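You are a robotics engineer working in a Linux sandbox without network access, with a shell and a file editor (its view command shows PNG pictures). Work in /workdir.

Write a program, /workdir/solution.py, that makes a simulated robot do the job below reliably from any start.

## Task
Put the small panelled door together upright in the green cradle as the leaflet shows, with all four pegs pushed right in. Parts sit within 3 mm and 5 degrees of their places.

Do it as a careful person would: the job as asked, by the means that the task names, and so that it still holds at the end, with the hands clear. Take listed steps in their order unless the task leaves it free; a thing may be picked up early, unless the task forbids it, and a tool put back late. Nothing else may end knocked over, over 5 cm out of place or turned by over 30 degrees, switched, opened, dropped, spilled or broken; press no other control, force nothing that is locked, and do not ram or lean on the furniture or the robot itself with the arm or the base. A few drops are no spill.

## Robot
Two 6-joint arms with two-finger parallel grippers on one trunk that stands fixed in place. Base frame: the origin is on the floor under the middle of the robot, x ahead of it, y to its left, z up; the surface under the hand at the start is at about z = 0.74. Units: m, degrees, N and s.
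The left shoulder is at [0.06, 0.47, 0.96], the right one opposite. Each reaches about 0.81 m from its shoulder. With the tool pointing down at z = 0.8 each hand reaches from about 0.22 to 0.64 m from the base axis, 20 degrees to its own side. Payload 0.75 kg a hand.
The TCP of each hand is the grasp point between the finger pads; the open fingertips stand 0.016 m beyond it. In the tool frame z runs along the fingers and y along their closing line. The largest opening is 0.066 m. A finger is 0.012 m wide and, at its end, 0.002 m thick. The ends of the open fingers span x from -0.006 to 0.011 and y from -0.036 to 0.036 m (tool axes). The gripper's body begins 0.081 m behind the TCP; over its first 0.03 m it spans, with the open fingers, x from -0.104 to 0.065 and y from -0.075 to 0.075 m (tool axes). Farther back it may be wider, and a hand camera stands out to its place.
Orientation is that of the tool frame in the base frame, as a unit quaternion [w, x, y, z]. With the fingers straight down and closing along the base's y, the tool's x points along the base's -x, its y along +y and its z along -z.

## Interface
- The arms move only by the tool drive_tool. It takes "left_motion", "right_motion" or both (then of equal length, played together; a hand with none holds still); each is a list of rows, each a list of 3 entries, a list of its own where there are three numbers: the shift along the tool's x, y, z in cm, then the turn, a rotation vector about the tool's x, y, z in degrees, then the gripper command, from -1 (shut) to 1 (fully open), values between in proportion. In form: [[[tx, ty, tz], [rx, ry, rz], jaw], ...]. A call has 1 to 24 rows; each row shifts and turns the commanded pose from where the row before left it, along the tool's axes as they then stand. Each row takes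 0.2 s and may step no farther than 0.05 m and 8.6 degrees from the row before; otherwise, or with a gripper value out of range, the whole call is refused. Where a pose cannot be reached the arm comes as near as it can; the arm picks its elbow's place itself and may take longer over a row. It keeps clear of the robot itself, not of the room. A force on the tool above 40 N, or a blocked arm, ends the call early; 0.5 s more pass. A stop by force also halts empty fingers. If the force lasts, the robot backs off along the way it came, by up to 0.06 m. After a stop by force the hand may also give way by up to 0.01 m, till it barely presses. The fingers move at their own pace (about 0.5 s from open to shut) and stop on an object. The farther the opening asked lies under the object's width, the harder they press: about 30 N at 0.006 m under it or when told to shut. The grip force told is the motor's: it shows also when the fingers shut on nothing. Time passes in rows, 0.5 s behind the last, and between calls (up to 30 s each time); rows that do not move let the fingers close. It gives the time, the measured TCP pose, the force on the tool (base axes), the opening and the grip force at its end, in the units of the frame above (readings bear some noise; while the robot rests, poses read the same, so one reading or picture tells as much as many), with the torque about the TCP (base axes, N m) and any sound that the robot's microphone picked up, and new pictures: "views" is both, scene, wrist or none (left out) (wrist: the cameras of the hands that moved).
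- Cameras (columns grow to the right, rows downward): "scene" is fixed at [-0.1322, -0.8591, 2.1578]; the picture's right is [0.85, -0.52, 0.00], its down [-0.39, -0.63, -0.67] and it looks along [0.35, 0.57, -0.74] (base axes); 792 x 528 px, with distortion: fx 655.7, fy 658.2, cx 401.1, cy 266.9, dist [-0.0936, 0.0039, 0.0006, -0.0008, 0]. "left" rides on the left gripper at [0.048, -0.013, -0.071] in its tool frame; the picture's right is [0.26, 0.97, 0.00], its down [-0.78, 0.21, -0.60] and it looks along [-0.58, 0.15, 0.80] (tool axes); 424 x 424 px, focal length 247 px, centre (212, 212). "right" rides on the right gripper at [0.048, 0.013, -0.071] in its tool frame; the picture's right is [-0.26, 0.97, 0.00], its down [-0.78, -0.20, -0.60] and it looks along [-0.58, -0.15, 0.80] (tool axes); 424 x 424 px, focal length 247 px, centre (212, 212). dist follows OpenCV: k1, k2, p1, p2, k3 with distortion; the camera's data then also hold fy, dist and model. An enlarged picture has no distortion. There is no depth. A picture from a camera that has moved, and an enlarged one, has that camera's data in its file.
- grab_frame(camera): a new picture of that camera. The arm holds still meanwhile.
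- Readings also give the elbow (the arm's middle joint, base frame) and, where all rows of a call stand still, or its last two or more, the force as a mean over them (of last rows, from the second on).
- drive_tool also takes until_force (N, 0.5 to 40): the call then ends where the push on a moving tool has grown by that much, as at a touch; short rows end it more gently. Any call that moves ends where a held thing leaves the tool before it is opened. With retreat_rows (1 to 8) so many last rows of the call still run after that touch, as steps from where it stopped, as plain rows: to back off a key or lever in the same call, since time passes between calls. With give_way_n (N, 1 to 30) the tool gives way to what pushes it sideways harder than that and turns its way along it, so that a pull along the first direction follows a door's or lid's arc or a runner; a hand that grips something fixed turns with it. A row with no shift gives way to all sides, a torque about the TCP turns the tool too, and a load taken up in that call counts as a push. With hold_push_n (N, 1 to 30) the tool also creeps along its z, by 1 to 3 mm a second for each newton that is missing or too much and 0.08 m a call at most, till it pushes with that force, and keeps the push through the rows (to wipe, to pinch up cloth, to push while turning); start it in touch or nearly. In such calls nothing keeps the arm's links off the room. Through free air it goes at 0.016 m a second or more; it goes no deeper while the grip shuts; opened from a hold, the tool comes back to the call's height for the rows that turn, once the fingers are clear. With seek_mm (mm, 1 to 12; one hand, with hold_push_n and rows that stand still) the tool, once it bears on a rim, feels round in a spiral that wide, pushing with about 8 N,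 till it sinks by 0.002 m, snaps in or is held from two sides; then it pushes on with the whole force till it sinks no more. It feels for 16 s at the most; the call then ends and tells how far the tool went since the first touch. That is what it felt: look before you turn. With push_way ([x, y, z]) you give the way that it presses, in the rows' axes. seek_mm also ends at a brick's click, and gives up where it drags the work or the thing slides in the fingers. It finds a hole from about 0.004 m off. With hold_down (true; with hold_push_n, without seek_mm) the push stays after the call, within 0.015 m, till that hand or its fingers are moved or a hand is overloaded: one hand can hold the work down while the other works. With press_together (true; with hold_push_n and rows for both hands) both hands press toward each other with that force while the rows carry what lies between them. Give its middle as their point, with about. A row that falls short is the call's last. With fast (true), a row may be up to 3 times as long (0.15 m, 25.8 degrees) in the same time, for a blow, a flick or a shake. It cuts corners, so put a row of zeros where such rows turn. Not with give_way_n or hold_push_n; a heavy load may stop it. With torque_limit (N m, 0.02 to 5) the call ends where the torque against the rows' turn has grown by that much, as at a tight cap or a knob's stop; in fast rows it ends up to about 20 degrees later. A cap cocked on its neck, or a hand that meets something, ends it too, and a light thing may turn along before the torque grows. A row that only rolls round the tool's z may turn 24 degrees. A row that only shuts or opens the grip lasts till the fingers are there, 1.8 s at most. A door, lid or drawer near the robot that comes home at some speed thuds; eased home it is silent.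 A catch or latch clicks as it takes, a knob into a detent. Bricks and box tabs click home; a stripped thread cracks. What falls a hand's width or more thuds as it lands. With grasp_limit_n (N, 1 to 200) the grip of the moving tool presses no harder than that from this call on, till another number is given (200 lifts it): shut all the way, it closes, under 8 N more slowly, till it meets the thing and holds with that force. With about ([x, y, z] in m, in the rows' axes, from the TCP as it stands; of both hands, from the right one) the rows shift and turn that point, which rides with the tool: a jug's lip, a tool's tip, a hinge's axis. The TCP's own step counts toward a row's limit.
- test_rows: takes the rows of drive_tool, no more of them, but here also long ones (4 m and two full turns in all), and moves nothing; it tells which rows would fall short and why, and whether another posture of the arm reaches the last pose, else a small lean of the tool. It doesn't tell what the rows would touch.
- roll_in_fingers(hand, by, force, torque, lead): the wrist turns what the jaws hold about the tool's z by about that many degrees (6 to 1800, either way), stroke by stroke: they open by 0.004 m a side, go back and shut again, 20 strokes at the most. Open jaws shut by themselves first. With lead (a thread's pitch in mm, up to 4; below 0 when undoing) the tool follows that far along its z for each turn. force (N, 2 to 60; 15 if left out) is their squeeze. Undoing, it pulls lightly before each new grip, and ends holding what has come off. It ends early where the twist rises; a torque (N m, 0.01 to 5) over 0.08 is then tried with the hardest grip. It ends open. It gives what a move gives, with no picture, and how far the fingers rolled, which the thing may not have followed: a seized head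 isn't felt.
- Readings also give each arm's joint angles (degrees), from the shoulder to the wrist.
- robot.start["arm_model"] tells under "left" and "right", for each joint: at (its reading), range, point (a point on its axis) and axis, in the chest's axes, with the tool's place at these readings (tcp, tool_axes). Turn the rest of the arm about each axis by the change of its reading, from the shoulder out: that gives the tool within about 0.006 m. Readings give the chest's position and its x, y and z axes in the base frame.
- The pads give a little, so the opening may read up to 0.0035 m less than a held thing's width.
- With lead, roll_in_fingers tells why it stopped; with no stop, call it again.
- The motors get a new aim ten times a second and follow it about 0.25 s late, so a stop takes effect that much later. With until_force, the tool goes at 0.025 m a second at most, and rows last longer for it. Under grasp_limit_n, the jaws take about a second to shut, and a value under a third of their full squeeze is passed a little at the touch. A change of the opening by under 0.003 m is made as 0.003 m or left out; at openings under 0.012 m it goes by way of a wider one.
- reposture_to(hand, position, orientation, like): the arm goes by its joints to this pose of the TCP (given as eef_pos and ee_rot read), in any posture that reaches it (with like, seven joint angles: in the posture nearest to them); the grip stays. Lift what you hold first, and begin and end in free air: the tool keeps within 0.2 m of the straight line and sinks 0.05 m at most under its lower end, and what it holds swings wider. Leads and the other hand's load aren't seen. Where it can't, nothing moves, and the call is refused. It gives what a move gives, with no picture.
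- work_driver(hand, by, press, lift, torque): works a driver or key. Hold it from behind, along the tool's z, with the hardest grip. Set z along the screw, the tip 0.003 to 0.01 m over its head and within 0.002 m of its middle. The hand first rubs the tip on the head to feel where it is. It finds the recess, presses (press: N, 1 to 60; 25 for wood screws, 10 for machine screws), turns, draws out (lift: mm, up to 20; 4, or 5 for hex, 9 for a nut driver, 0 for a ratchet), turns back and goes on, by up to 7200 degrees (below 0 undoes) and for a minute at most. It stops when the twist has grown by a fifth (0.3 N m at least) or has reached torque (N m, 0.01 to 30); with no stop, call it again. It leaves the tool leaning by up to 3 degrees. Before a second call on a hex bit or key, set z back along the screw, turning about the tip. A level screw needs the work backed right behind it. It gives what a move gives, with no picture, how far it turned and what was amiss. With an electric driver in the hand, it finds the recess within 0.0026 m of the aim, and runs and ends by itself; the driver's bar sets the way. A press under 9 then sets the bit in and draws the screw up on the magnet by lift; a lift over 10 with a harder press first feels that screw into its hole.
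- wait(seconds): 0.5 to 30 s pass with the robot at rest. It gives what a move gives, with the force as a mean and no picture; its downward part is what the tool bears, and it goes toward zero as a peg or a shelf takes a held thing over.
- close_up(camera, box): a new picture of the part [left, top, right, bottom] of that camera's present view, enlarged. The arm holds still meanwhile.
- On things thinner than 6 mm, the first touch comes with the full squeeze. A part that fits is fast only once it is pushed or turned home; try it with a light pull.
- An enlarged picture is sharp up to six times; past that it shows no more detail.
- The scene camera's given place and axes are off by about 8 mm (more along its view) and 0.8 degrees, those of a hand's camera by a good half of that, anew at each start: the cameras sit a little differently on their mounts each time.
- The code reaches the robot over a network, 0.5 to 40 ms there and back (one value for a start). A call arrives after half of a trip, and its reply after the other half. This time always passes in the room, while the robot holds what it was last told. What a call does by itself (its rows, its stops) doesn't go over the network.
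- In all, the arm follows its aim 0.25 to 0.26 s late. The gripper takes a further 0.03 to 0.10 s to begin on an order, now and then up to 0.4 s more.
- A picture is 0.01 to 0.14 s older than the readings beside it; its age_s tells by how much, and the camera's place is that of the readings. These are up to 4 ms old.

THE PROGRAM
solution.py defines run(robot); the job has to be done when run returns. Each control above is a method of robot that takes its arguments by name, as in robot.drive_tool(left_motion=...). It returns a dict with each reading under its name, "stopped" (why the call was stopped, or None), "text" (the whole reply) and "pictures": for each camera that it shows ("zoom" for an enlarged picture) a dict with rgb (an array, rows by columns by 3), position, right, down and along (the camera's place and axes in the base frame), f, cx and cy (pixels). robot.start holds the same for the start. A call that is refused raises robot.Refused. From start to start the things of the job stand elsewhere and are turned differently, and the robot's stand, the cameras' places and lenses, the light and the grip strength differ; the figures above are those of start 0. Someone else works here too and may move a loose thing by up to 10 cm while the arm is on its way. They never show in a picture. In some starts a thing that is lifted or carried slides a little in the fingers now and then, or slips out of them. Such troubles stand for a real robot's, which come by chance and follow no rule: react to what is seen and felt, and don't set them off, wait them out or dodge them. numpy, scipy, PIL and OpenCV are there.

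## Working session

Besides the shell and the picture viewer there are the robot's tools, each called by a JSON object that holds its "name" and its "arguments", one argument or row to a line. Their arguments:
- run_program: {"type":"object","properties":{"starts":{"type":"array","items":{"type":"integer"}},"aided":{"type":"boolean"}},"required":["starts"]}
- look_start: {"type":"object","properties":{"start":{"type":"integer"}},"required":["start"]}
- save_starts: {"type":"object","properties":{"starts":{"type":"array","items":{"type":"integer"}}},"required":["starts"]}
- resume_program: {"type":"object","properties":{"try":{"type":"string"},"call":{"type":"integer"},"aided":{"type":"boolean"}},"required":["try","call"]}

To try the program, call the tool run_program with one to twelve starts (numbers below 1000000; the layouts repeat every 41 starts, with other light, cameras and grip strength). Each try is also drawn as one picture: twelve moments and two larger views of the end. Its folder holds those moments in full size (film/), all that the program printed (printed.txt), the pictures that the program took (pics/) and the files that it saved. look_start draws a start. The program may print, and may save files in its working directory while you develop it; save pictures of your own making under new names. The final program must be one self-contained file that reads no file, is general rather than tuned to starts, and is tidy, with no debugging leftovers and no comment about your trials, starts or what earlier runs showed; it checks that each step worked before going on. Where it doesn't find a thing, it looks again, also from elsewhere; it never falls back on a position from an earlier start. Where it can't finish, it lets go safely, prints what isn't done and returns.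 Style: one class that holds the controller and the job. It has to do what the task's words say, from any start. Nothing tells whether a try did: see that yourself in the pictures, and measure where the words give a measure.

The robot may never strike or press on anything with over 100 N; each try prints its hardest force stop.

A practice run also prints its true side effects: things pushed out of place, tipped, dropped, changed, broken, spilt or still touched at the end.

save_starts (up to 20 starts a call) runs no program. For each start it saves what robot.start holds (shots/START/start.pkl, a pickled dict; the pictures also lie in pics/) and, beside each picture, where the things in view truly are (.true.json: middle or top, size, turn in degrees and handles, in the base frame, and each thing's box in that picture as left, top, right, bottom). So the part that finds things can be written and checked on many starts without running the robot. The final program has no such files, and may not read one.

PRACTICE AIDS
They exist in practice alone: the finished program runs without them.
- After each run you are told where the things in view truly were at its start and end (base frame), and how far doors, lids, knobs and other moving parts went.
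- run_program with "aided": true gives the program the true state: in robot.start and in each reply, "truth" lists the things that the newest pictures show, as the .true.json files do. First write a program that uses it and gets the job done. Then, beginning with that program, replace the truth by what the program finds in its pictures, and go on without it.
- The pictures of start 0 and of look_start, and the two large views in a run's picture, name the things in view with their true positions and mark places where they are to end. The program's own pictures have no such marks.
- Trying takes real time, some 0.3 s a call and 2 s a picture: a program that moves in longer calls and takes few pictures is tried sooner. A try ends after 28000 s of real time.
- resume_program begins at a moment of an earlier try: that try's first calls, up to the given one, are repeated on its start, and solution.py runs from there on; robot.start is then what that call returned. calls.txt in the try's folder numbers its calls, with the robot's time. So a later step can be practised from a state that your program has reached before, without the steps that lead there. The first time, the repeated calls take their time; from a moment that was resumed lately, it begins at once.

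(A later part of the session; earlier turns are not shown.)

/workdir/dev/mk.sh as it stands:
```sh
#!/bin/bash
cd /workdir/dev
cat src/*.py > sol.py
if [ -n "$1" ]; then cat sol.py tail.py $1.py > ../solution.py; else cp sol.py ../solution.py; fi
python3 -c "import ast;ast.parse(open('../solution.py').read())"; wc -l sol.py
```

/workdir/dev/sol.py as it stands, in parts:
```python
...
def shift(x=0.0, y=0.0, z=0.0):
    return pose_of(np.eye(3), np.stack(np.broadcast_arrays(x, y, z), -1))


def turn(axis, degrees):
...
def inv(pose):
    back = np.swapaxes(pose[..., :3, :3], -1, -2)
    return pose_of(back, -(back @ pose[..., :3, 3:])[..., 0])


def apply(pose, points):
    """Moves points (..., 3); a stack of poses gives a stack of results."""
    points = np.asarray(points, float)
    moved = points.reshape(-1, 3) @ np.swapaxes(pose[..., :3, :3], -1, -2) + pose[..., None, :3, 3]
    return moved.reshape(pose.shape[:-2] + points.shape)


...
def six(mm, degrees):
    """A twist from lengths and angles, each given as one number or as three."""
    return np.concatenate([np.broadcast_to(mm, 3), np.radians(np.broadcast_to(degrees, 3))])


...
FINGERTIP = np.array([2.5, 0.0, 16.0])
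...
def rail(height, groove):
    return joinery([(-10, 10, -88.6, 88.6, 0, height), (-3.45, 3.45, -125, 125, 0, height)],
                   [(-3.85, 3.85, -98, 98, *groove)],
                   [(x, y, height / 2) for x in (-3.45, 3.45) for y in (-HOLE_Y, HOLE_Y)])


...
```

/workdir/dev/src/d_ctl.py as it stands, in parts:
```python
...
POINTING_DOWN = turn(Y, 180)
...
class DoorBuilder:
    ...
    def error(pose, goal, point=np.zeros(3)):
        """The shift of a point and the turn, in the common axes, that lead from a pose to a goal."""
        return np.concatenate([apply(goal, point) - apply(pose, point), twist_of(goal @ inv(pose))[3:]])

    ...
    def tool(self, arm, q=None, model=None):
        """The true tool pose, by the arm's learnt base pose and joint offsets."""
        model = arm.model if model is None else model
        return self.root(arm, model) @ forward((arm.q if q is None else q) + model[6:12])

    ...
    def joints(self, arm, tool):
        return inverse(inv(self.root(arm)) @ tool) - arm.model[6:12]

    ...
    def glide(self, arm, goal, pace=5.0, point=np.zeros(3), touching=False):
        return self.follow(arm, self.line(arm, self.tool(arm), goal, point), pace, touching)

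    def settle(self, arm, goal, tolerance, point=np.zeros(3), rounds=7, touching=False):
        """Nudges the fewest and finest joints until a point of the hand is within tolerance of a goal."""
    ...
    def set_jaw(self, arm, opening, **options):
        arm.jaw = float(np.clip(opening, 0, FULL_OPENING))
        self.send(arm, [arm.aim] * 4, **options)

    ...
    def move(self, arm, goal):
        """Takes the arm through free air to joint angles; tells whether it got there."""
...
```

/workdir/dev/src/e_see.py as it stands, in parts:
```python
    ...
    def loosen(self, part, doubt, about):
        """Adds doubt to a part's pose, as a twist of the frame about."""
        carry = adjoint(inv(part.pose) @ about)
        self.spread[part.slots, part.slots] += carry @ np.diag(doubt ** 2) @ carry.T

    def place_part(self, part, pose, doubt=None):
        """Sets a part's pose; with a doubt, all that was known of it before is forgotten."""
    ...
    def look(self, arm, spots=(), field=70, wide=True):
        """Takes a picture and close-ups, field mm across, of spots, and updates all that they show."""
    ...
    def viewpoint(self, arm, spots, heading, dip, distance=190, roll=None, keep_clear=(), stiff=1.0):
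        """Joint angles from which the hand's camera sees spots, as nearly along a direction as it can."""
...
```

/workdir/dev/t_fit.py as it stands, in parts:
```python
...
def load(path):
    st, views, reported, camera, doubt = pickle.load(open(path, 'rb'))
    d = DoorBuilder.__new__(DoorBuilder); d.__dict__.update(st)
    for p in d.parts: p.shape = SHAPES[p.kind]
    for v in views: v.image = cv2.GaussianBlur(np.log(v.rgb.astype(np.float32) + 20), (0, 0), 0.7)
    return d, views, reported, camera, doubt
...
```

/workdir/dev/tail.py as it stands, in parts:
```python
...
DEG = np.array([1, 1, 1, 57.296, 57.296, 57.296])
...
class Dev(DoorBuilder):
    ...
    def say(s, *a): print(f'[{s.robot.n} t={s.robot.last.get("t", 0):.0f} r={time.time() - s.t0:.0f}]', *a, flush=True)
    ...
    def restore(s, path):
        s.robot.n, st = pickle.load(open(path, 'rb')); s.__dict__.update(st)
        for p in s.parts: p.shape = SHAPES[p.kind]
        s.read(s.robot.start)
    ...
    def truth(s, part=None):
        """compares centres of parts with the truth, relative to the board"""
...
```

{"name": "run_program", "arguments": {
  "starts": [0],
  "aided": true
}}

```text
start 0: the program ran to its end; ended at 129 s after 45 calls; force stops 0; side effects: none; picture: runs/013_start0/film.png
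truly, at the start (base frame, m): wide bottom rail middle [0.42, 0.02, 0.781], turned -90.0 degrees; narrow top rail middle [0.355, 0.02, 0.777], turned -90.0 degrees; oak stile middle [0.56, 0.37, 0.864], turned -90.0 degrees; oak stile middle [0.56, 0.295, 0.864], turned -90.0 degrees; oak muntin middle [0.56, 0.225, 0.832], turned -90.0 degrees; walnut panel middle [0.49, -0.205, 0.833], turned -90.0 degrees; maple panel middle [0.49, -0.295, 0.833], turned -90.0 degrees; maple panel middle [0.57, -0.205, 0.833], turned -90.0 degrees; walnut panel middle [0.57, -0.295, 0.833], turned -90.0 degrees; walnut peg middle [0.43, 0.355, 0.775], turned -90.0 degrees; walnut peg middle [0.43, 0.305, 0.775], turned -90.0 degrees; walnut peg middle [0.43, 0.255, 0.775], turned -90.0 degrees; walnut peg middle [0.43, 0.205, 0.775], turned -90.0 degrees; door cradle middle [0.52, 0.02, 0.797], turned -90.0 degrees; panelled door kit board middle [0.47, 0.02, 0.767], turned -90.0 degrees
truly, at the end (base frame, m): wide bottom rail middle [0.42, 0.02, 0.781], turned -90.0 degrees; narrow top rail middle [0.355, 0.02, 0.777], turned -90.0 degrees; oak stile middle [0.56, 0.37, 0.864], turned -90.0 degrees; oak stile middle [0.56, 0.295, 0.864], turned -90.0 degrees; oak muntin middle [0.56, 0.225, 0.832], turned -90.0 degrees; walnut panel middle [0.49, -0.205, 0.833], turned -90.0 degrees; maple panel middle [0.57, -0.205, 0.833], turned -90.0 degrees; walnut panel middle [0.57, -0.295, 0.833], turned -90.0 degrees; walnut peg middle [0.43, 0.355, 0.775], turned -90.0 degrees; walnut peg middle [0.43, 0.305, 0.775], turned -90.0 degrees; walnut peg middle [0.43, 0.255, 0.775], turned -90.0 degrees; walnut peg middle [0.43, 0.205, 0.775], turned -90.0 degrees; oak drawer pull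 middle [0.405, -0.69, 0.754], turned 87.0 degrees
 right True q=0.96 dt=1.3 cam [-0.79 -1.33 -0.25  0.04  0.14 -0.1 ] weak {}
[34 t=0 r=71] look right True q=0.91 dt=1.1 cam [ 0.3  -0.01 -0.15 -0.01 -0.05 -0.03] weak {}
[39 t=0 r=80] look right True q=0.84 dt=1.4 cam [ 0.14 -0.26  0.02  0.05 -0.14 -0.06] weak {'stile4': 0.51}
[42 t=0 r=85] look right True q=0.84 dt=0.1 cam [ 0.03  0.47  0.01 -0.01  0.03 -0.06] weak {}
[44 t=128 r=89] True [-2.2  22.78  0.41  0.12 -0.28 -0.02 -0.11  0.33 -0.07  1.14  2.73 -5.61 -2.44  0.44  0.91 -0.02 -0.38 -0.31] 
  sd [0.6  0.67 0.61 0.1  0.11 1.11 1.12 0.18 0.11 0.04 0.03 0.26 0.26 0.25 0.34 0.03 0.15 0.2 ] 
 [[-0.02 -0.12 -0.11  0.11  0.02 -0.09]
 [ 0.   -0.18 -0.09 -1.69 -0.36 -0.06]
 [ 0.32  0.15  0.27  0.18  0.13  0.41]
 [ 0.    0.09  0.03  0.03  0.    0.  ]]
   res [-0.06 -0.08  0.07 -0.03  0.   -0.03]
   res [ 0.34 -0.71  0.19 -0.1  -0.03 -0.02]
   res [-0.08  0.08 -0.32  0.    0.01 -0.02]
   res [ 0.    0.23  0.08  0.04 -0.03  0.01]
   res [-0.04  0.07  0.08  0.05  0.02  0.02]
   res [ 0.09  0.28 -0.09 -0.02  0.02 -0.02]
   res [ 0.01 -0.27  0.09  0.01 -0.03  0.03]
[44 t=128 r=89] bottom rail true [-100.    0.   22.] yaw -90.0 tilt 90 est-true [-0.01 -0.09 -0.02] rot [ 0.01  0.   -0.02]
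      top rail true [-165.    0.   18.] yaw -90.0 tilt 90 est-true [-0.12 -0.02  0.01] rot [-0.   -0.   -0.01]
      stile true [ 40. 350. 105.] yaw -90.0 tilt 90 est-true [ 0.58  0.35 -0.06] rot [-0.18  0.33 -0.34]
      stile true [ 40. 275. 105.] yaw -90.0 tilt 90 est-true [ 0.32 -0.02 -0.03] rot [ 0.01  0.28 -0.26]
      muntin true [ 40. 205.  73.] yaw -90.0 tilt 90 est-true [ 0.18 -0.09 -0.13] rot [ 0.04  0.13 -0.15]
      panel true [ -30. -225.   74.] yaw -90.0 tilt 90 est-true [ 0.   -0.29 -0.98] rot [0.22 0.07 0.09]
      panel true [  50. -315.   74.] yaw -90.0 tilt 90 est-true [-79.92  -0.23  -1.04] rot [ 0.07  0.17 -0.03]
      panel true [  50. -225.   74.] yaw -90.0 tilt 90 est-true [-0.21 -0.02 -1.04] rot [-0.04 -0.13  0.05]
      panel true [  50. -315.   74.] yaw -90.0 tilt 90 est-true [-0.08 -0.3  -1.06] rot [ 0.06 -0.03  0.23]
      peg true [-90. 335.  16.] yaw -90.0 tilt 0 est-true [-0.13  0.15 -0.74] rot [-0.04 -0.05  0.  ]
      peg true [-90. 285.  16.] yaw -90.0 tilt 0 est-true [-0.15 -0.08 -0.76] rot [ 0.1  -0.05 -0.  ]
      peg true [-90. 235.  16.] yaw -90.0 tilt 0 est-true [-0.15 -0.05 -0.79] rot [ 0.11 -0.11 -0.  ]
      peg true [-90. 185.  16.] yaw -90.0 tilt 0 est-true [-0.17  0.01 -0.8 ] rot [ 0.05 -0.14 -0.01]
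[44 t=128 r=89] CHECKPOINT survey
```

```bash
cd /workdir; head -30 runs/013_start0/printed.txt; python3 -c "
import json
for t in json.load(open('/workdir/shots/0/pics/000_scene.true.json'))['things']: print(t)"; tail -3 runs/013_start0/calls.txt
```

```text
[5 t=0 r=8] True [505.76  46.86 759.     0.     0.     0.39]
[7 t=0 r=15] look left True q=0.73 dt=2.0 cam [ 18.68 -18.8  -18.97  -1.05   2.5    0.87] weak {'stile5': 0.43, 'muntin6': 0.2, 'peg12': 0.47, 'peg13': 0.46}
[9 t=0 r=20] look left True q=0.80 dt=1.4 cam [-3.14 -3.07 -2.3   0.47 -0.2  -0.14] weak {'muntin6': 0.46, 'peg11': 0.55, 'peg12': 0.55}
[11 t=0 r=24] look left True q=0.91 dt=0.9 cam [-1.25  0.8   0.55 -0.36  0.42  0.18] weak {'peg12': 0.47, 'peg13': 0.46}
[13 t=0 r=28] look left True q=0.95 dt=1.4 cam [-1.8   0.17  0.32 -0.22  0.25 -0.08] weak {'peg13': 0.4}
[16 t=0 r=33] look left True q=0.88 dt=1.3 cam [ 1.44 -0.1   0.27  0.05 -0.18 -0.03] weak {'peg12': 0.5}
[20 t=0 r=41] look left True q=0.94 dt=1.3 cam [-0.67  0.25 -0.13  0.05  0.12  0.15] weak {}
[22 t=0 r=44] look left True q=0.93 dt=0.1 cam [ 0.1  -0.    0.1   0.01 -0.03 -0.05] weak {}
[23 t=66 r=46] True [-14.22  19.71  -0.15  -0.05  -0.38  -0.05  -0.32   0.17   0.62   2.82   0.02  -2.6    1.44  -3.23  -4.48  -0.16   0.11   0.05] 
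  sd [0.52 0.96 0.67 0.1  0.13 1.11 1.12 0.2  0.14 0.06 0.04 0.26 0.29 0.24 0.34 0.03 0.15 0.2 ] 
 [[ 0.09 -0.08 -0.55  0.08 -0.04  0.02]
 [ 0.   -0.16 -0.07 -0.54 -0.33 -0.07]
 [ 0.23  0.05  0.31  0.14  0.1   0.22]
 [ 0.    0.1   0.04 -0.02  0.01 -0.  ]]
   res [-0.84  0.34  0.32  0.04  0.14  0.03]
   res [-0.11  0.08  0.1   0.05  0.   -0.02]
   res [ 0.32 -0.    0.04  0.02 -0.08 -0.  ]
   res [ 0.47 -0.23 -0.43 -0.07 -0.08 -0.  ]
   res [-0.13  0.22  0.09  0.02  0.01  0.01]
   res [ 0.19 -0.06  0.12 -0.   -0.02 -0.05]
   res [-0.07  0.02 -0.08 -0.    0.02  0.03]
[25 t=0 r=50] look right True q=0.84 dt=1.6 cam [13.4   4.63  1.99  2.87  2.88 -4.48] weak {}
[27 t=0 r=55] look right True q=0.81 dt=1.2 cam [ 0.48 -4.11  0.81 -1.22 -1.53 -0.49] weak {'panel7': 0.53, 'panel10': 0.32}
[29 t=0 r=59] look right True q=0.88 dt=1.3 cam [ 0.77  1.05  0.91  0.03 -0.29 -0.03] weak {}
[31 t=0 r=65] look right True q=0.96 dt=1.3 cam [-0.79 -1.33 -0.25  0.04  0.14 -0.1 ] weak {}
[34 t=0 r=71] look right True q=0.91 dt=1.1 cam [ 0.3  -0.01 -0.15 -0.01 -0.05 -0.03] weak {}
[39 t=0 r=80] look right True q=0.84 dt=1.4 cam [ 0.14 -0.26  0.02  0.05 -0.14 -0.06] weak {'stile4': 0.51}
[42 t=0 r=85] look right True q=0.84 dt=0.1 cam [ 0.03  0.47  0.01 -0.01  0.03 -0.06] weak {}
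[44 t=128 r=89] True [-2.2  22.78  0.41  0.12 -0.28 -0.02 -0.11  0.33 -0.07  1.14  2.73 -5.61 -2.44  0.44  0.91 -0.02 -0.38 -0.31] 
  sd [0.6  0.67 0.61 0.1  0.11 1.11 1.12 0.18 0.11 0.04 0.03 0.26 0.26 0.25 0.34 0.03 0.15 0.2 ] 
{'name': 'wide bottom rail', 'centre': [0.42, 0.02, 0.781], 'size': [0.25, 0.044, 0.02], 'yaw': -90.0, 'tilt': 90, 'foot_top_z': [0.759, 0.803], 'box': [370, 284, 423, 361]}
{'name': 'narrow top rail', 'centre': [0.355, 0.02, 0.777], 'size': [0.25, 0.036, 0.02], 'yaw': -90.0, 'tilt': 90, 'foot_top_z': [0.759, 0.795], 'box': [349, 296, 373, 333]}
{'name': 'oak stile', 'centre': [0.56, 0.37, 0.864], 'size': [0.036, 0.21, 0.02], 'yaw': -90.0, 'tilt': 90, 'foot_top_z': [0.759, 0.969], 'box': [366, 168, 380, 223]}
{'name': 'oak stile', 'centre': [0.56, 0.295, 0.864], 'size': [0.036, 0.21, 0.02], 'yaw': -90.0, 'tilt': 90, 'foot_top_z': [0.759, 0.969], 'box': [380, 184, 393, 232]}
{'name': 'oak muntin', 'centre': [0.56, 0.225, 0.832], 'size': [0.03, 0.146, 0.02], 'yaw': -90.0, 'tilt': 90, 'foot_top_z': [0.759, 0.905]}
{'name': 'walnut panel', 'centre': [0.49, -0.205, 0.833], 'size': [0.045, 0.146, 0.007], 'yaw': -90.0, 'tilt': 90, 'foot_top_z': [0.759, 0.906], 'box': [461, 335, 479, 379]}
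{'name': 'maple panel', 'centre': [0.49, -0.295, 0.833], 'size': [0.045, 0.146, 0.007], 'yaw': -90.0, 'tilt': 90, 'foot_top_z': [0.759, 0.906], 'box': [482, 363, 502, 406]}
{'name': 'maple panel', 'centre': [0.57, -0.205, 0.833], 'size': [0.045, 0.146, 0.007], 'yaw': -90.0, 'tilt': 90, 'foot_top_z': [0.759, 0.906], 'box': [486, 321, 506, 364]}
{'name': 'walnut panel', 'centre': [0.57, -0.295, 0.833], 'size': [0.045, 0.146, 0.007], 'yaw': -90.0, 'tilt': 90, 'foot_top_z': [0.759, 0.906], 'box': [509, 347, 530, 390]}
{'name': 'walnut peg', 'centre': [0.43, 0.355, 0.775], 'size': [0.014, 0.014, 0.031], 'yaw': -90.0, 'tilt': 0, 'foot_top_z': [0.759, 0.79], 'box': [335, 237, 341, 243]}
{'name': 'walnut peg', 'centre': [0.43, 0.305, 0.775], 'size': [0.014, 0.014, 0.031], 'yaw': -90.0, 'tilt': 0, 'foot_top_z': [0.759, 0.79], 'box': [344, 248, 349, 254]}
{'name': 'walnut peg', 'centre': [0.43, 0.255, 0.775], 'size': [0.014, 0.014, 0.031], 'yaw': -90.0, 'tilt': 0, 'foot_top_z': [0.759, 0.79], 'box': [353, 259, 358, 265]}
{'name': 'walnut peg', 'centre': [0.43, 0.205, 0.775], 'size': [0.014, 0.014, 0.031], 'yaw': -90.0, 'tilt': 0, 'foot_top_z': [0.759, 0.79], 'box': [361, 270, 366, 276]}
{'name': 'door cradle', 'centre': [0.52, 0.02, 0.797], 'size': [0.29, 0.07, 0.075], 'yaw': -90.0, 'tilt': 0, 'foot_top_z': [0.759, 0.834], 'box': [402, 258, 471, 355]}
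{'name': 'panelled door kit board', 'centre': [0.47, 0.02, 0.767], 'size': [0.78, 0.32, 0.055], 'yaw': -90.0, 'tilt': 0, 'foot_top_z': [0.74, 0.794], 'box': [294, 212, 552, 467]}
43 126.1 s drive_tool
44 127.7 s drive_tool
45 128.7 s wait
```

```bash
cd /workdir/dev; cat > x4.py <<'EOF'

def run(robot):
    d = Dev(robot); d.restore('/workdir/runs/013_start0/ck_survey.pk')
    L, R = d.arms; rail = d.parts[2]
    def G(y, z, lean): return rail.pose @ shift(0, y, z) @ turn(X, lean) @ turn(Z, 90) @ POINTING_DOWN @ shift(*-FINGERTIP)
    up = G(0, 75, 20)
    d.say(d.joints(R, up), d.move(R, d.joints(R, up)))
    q = d.viewpoint(L, (-100, 0, 40), -90, 12, 150); d.say(q, d.move(L, q))
    d.set_jaw(R, 34)
    for depth in (2, 5, 10, 20, 32):
        g = G(0, 44 - depth, 20); d.glide(R, g, 3); d.settle(R, g, six(0.8, 0.5), rounds=3)
        d.set_jaw(R, 0); r = d.robot.last
        d.say('depth', depth, 'tip', apply(inv(rail.pose) @ d.tool(R), FINGERTIP), 'open', R.opening, r['right_grasp_force'])
        d.look(L, [(-100, 0, 44)], 60)
        d.set_jaw(R, 34)
    for y, depth in ((0, 6), (15, 6), (30, 6), (30, 20), (50, 20)):
        d.glide(R, shift(z=20) @ d.tool(R), 5)
        g = G(-y, 44 - depth, 20); d.glide(R, g, 4); d.settle(R, g, six(0.8, 0.5), rounds=3)
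        d.set_jaw(R, 0); rail.arm, R.part = R, rail; d.place_part(rail, rail.pose, six(1, 1)); g = d.tool(R); before = rail.pose
        d.glide(R, shift(z=25) @ g, 3); d.loosen(rail, six(1, 3), d.tool(R) @ shift(*FINGERTIP)); pred = rail.pose
        d.look(L, [(-100, 0, 60)], 100)
        d.say('offset', y, depth, R.opening, 'sag', d.error(pred, rail.pose) * DEG, d.truth(rail))
        d.glide(R, g, 2, touching=True); d.set_jaw(R, 34); rail.arm = R.part = None
        d.place_part(rail, before, six((1.5, 1.5, 0.05), (0.03, 0.03, 1.5))); d.look(L, [(-100, 0, 30)], 100)
EOF
./mk.sh x4
```

```text
916 sol.py
```

{"name": "resume_program", "arguments": {
  "try": "013_start0",
  "call": 44,
  "aided": true
}}

```text
start 0: the program ran to its end; ended at 298 s after 99 calls; force stops 0; side effects: none; picture: runs/014_start0/film.png
truly, at the start (base frame, m): wide bottom rail middle [0.42, 0.02, 0.781], turned -90.0 degrees; narrow top rail middle [0.355, 0.02, 0.777], turned -90.0 degrees; oak stile middle [0.56, 0.37, 0.864], turned -90.0 degrees; oak stile middle [0.56, 0.295, 0.864], turned -90.0 degrees; oak muntin middle [0.56, 0.225, 0.832], turned -90.0 degrees; walnut panel middle [0.49, -0.205, 0.833], turned -90.0 degrees; maple panel middle [0.49, -0.295, 0.833], turned -90.0 degrees; maple panel middle [0.57, -0.205, 0.833], turned -90.0 degrees; walnut panel middle [0.57, -0.295, 0.833], turned -90.0 degrees; walnut peg middle [0.43, 0.355, 0.775], turned -90.0 degrees; walnut peg middle [0.43, 0.305, 0.775], turned -90.0 degrees; walnut peg middle [0.43, 0.255, 0.775], turned -90.0 degrees; walnut peg middle [0.43, 0.205, 0.775], turned -90.0 degrees; door cradle middle [0.52, 0.02, 0.797], turned -90.0 degrees; panelled door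 kit board middle [0.47, 0.02, 0.767], turned -90.0 degrees
truly, at the end (base frame, m): wide bottom rail middle [0.42, 0.023, 0.781], turned -91.0 degrees; narrow top rail middle [0.355, 0.02, 0.777], turned -90.0 degrees; oak stile middle [0.56, 0.37, 0.864], turned -90.0 degrees; oak stile middle [0.56, 0.295, 0.864], turned -90.0 degrees; oak muntin middle [0.56, 0.225, 0.832], turned -90.0 degrees; walnut panel middle [0.49, -0.205, 0.833], turned -90.0 degrees; maple panel middle [0.49, -0.295, 0.833], turned -90.0 degrees; maple panel middle [0.57, -0.205, 0.833], turned -90.0 degrees; walnut panel middle [0.57, -0.295, 0.833], turned -90.0 degrees; walnut peg middle [0.43, 0.355, 0.775], turned -90.0 degrees; walnut peg middle [0.43, 0.305, 0.775], turned -90.0 degrees; walnut peg middle [0.43, 0.255, 0.775], turned -90.0 degrees; walnut peg middle [0.43, 0.205, 0.775], turned -90.0 degrees; panelled door kit board middle [0.47, 0.02, 0.767], turned -90.0 degrees; door cradle middle [0.52, 0.02, 0.797], turned -90.0 degrees; panelled door leaflet middle [0.817, 0.009, 0.873], turned -88.0 degrees
9] look left True q=0.89 dt=0.3 cam [-0.32  0.2  -0.2   0.02  0.03 -0.02] weak {}
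[65 t=168 r=34] depth 10 tip [ 0.04 -0.88 34.24] open 19.5 29.2
[67 t=0 r=36] look left True q=0.84 dt=0.3 cam [ 0.43 -0.21 -0.47 -0.04 -0.08  0.02] weak {'top rail3': 0.46}
[73 t=179 r=44] depth 20 tip [-1.65 -1.22 21.74] open 19.2 30.4
[75 t=0 r=46] look left True q=0.71 dt=1.5 cam [ 3.49 -0.32  0.09 -0.01  0.15 -1.43] weak {'top rail3': 0.42, 'panel7': 0.17, 'panel9': 0.0, 'panel10': 0.17}
[78 t=186 r=51] depth 32 tip [-0.66  0.25 12.25] open 19.2 30.4
[80 t=0 r=54] look left True q=0.81 dt=1.5 cam [ 1.37  0.55 -1.11  0.02 -0.09 -0.23] weak {'panel9': 0.33}
[90 t=0 r=70] look left True q=0.91 dt=0.9 cam [-0.83  0.39  0.13  0.03  0.12  0.09] weak {}
[90 t=0 r=70] offset 0 6 19.5 sag [-0.61 -0.5  -0.22  0.31  0.59  0.18] bottom rail true [-102.   -2.   44.] yaw -90.0 tilt 89 est-true [-0.2   0.36 -0.81] rot [0.08 1.1  0.02]
[94 t=0 r=77] look left True q=0.91 dt=0.2 cam [-0.59  0.3   0.07  0.02  0.08  0.06] weak {}
[100 t=0 r=88] look left True q=0.91 dt=1.1 cam [-0.47  0.23 -0.02  0.02  0.07  0.04] weak {}
[100 t=0 r=88] offset 15 6 19.5 sag [-0.4  -0.97  0.2   0.07 -1.18  0.06] bottom rail true [-103.   -3.   44.] yaw -90.0 tilt 91 est-true [-0.06  0.25 -0.43] rot [-0.45 -0.8   0.26]
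[104 t=0 r=96] look left True q=0.91 dt=0.2 cam [-0.63  0.25  0.07 -0.01  0.04  0.04] weak {}
[113 t=0 r=111] look left True q=0.92 dt=1.0 cam [-0.55  0.18  0.05 -0.01  0.04  0.03] weak {}
[113 t=0 r=111] offset 30 6 19.2 sag [ 0.24  0.19 -0.07  0.08 -0.25 -0.3 ] bottom rail true [-101.    0.   45.] yaw -90.0 tilt 90 est-true [ 0.2   0.37 -0.69] rot [ 0.19 -0.28 -0.22]
[117 t=0 r=119] look left True q=0.91 dt=1.1 cam [-0.53  0.2   0.02 -0.01  0.04  0.04] weak {}
[126 t=0 r=132] look left True q=0.86 dt=1.3 cam [-0.41  0.21  0.02 -0.01  0.03  0.03] weak {}
[126 t=0 r=132] offset 30 20 19.5 sag [ 0.5   1.11 -0.94  0.89  0.48  0.22] bottom rail true [-98.   1.  45.] yaw -90.0 tilt 89 est-true [-0.32  0.98 -1.5 ] rot [ 0.72  0.75 -0.32]
[130 t=0 r=138] look left True q=0.90 dt=0.3 cam [-0.31  0.09  0.02 -0.02  0.02  0.01] weak {}
[139 t=0 r=149] look left True q=0.92 dt=1.4 cam [-0.34  0.12 -0.04 -0.    0.03  0.03] weak {}
[139 t=0 r=150] offset 50 20 19.2 sag [-1.42  0.09  0.01 -0.06 -0.68 -0.37] bottom rail true [-100.    1.   47.] yaw -91.0 tilt 91 est-true [-0.19  0.66 -0.63] rot [-0.05 -0.44 -0.6 ]
[143 t=0 r=158] look left True q=0.90 dt=1.2 cam [-0.27  0.13  0.04 -0.01  0.02  0.02] weak {}
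```

```bash
cd /workdir; head -12 runs/014_start0/printed.txt; ls runs/014_start0/*.jpg; cd runs/014_start0; python3 -c "
from PIL import Image
import glob
fs=sorted(glob.glob('L*.jpg'))
ims=[Image.open(f) for f in fs]
W=Image.new('RGB',(1700,1700))
W.paste(ims[0],(0,0)); W.paste(ims[3].crop((848,0,1696,848)),(0,850)); W.paste(ims[-2].crop((848,0,1696,848)),(850,850)); W.save('/workdir/m.png')"
```

```text
[46 t=134 r=4] [ 50.57  46.57  59.92  13.9   56.07 -40.47] True
[48 t=141 r=8] [-30.87  34.76 101.35 -92.17  49.94 146.13] True
[51 t=148 r=14] depth 2 tip [-0.6  -0.43 40.72] open 19.2 29.7
[53 t=0 r=18] look left True q=0.66 dt=1.4 cam [ 1.92 -0.11 -1.99 -0.05 -0.32 -0.35] weak {'top rail3': 0.53, 'panel9': 0.43}
[59 t=160 r=27] depth 5 tip [ 0.41  0.87 40.24] open 19.2 29.2
[61 t=0 r=29] look left True q=0.89 dt=0.3 cam [-0.32  0.2  -0.2   0.02  0.03 -0.02] weak {}
[65 t=168 r=34] depth 10 tip [ 0.04 -0.88 34.24] open 19.5 29.2
[67 t=0 r=36] look left True q=0.84 dt=0.3 cam [ 0.43 -0.21 -0.47 -0.04 -0.08  0.02] weak {'top rail3': 0.46}
[73 t=179 r=44] depth 20 tip [-1.65 -1.22 21.74] open 19.2 30.4
[75 t=0 r=46] look left True q=0.71 dt=1.5 cam [ 3.49 -0.32  0.09 -0.01  0.15 -1.43] weak {'top rail3': 0.42, 'panel7': 0.17, 'panel9': 0.0, 'panel10': 0.17}
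[78 t=186 r=51] depth 32 tip [-0.66  0.25 12.25] open 19.2 30.4
[80 t=0 r=54] look left True q=0.81 dt=1.5 cam [ 1.37  0.55 -1.11  0.02 -0.09 -0.23] weak {'panel9': 0.33}
runs/014_start0/L0053.jpg
runs/014_start0/L0061.jpg
runs/014_start0/L0067.jpg
runs/014_start0/L0075.jpg
runs/014_start0/L0080.jpg
runs/014_start0/L0090.jpg
runs/014_start0/L0094.jpg
runs/014_start0/L0100.jpg
runs/014_start0/L0104.jpg
runs/014_start0/L0113.jpg
runs/014_start0/L0117.jpg
runs/014_start0/L0126.jpg
runs/014_start0/L0130.jpg
runs/014_start0/L0139.jpg
runs/014_start0/L0143.jpg
```

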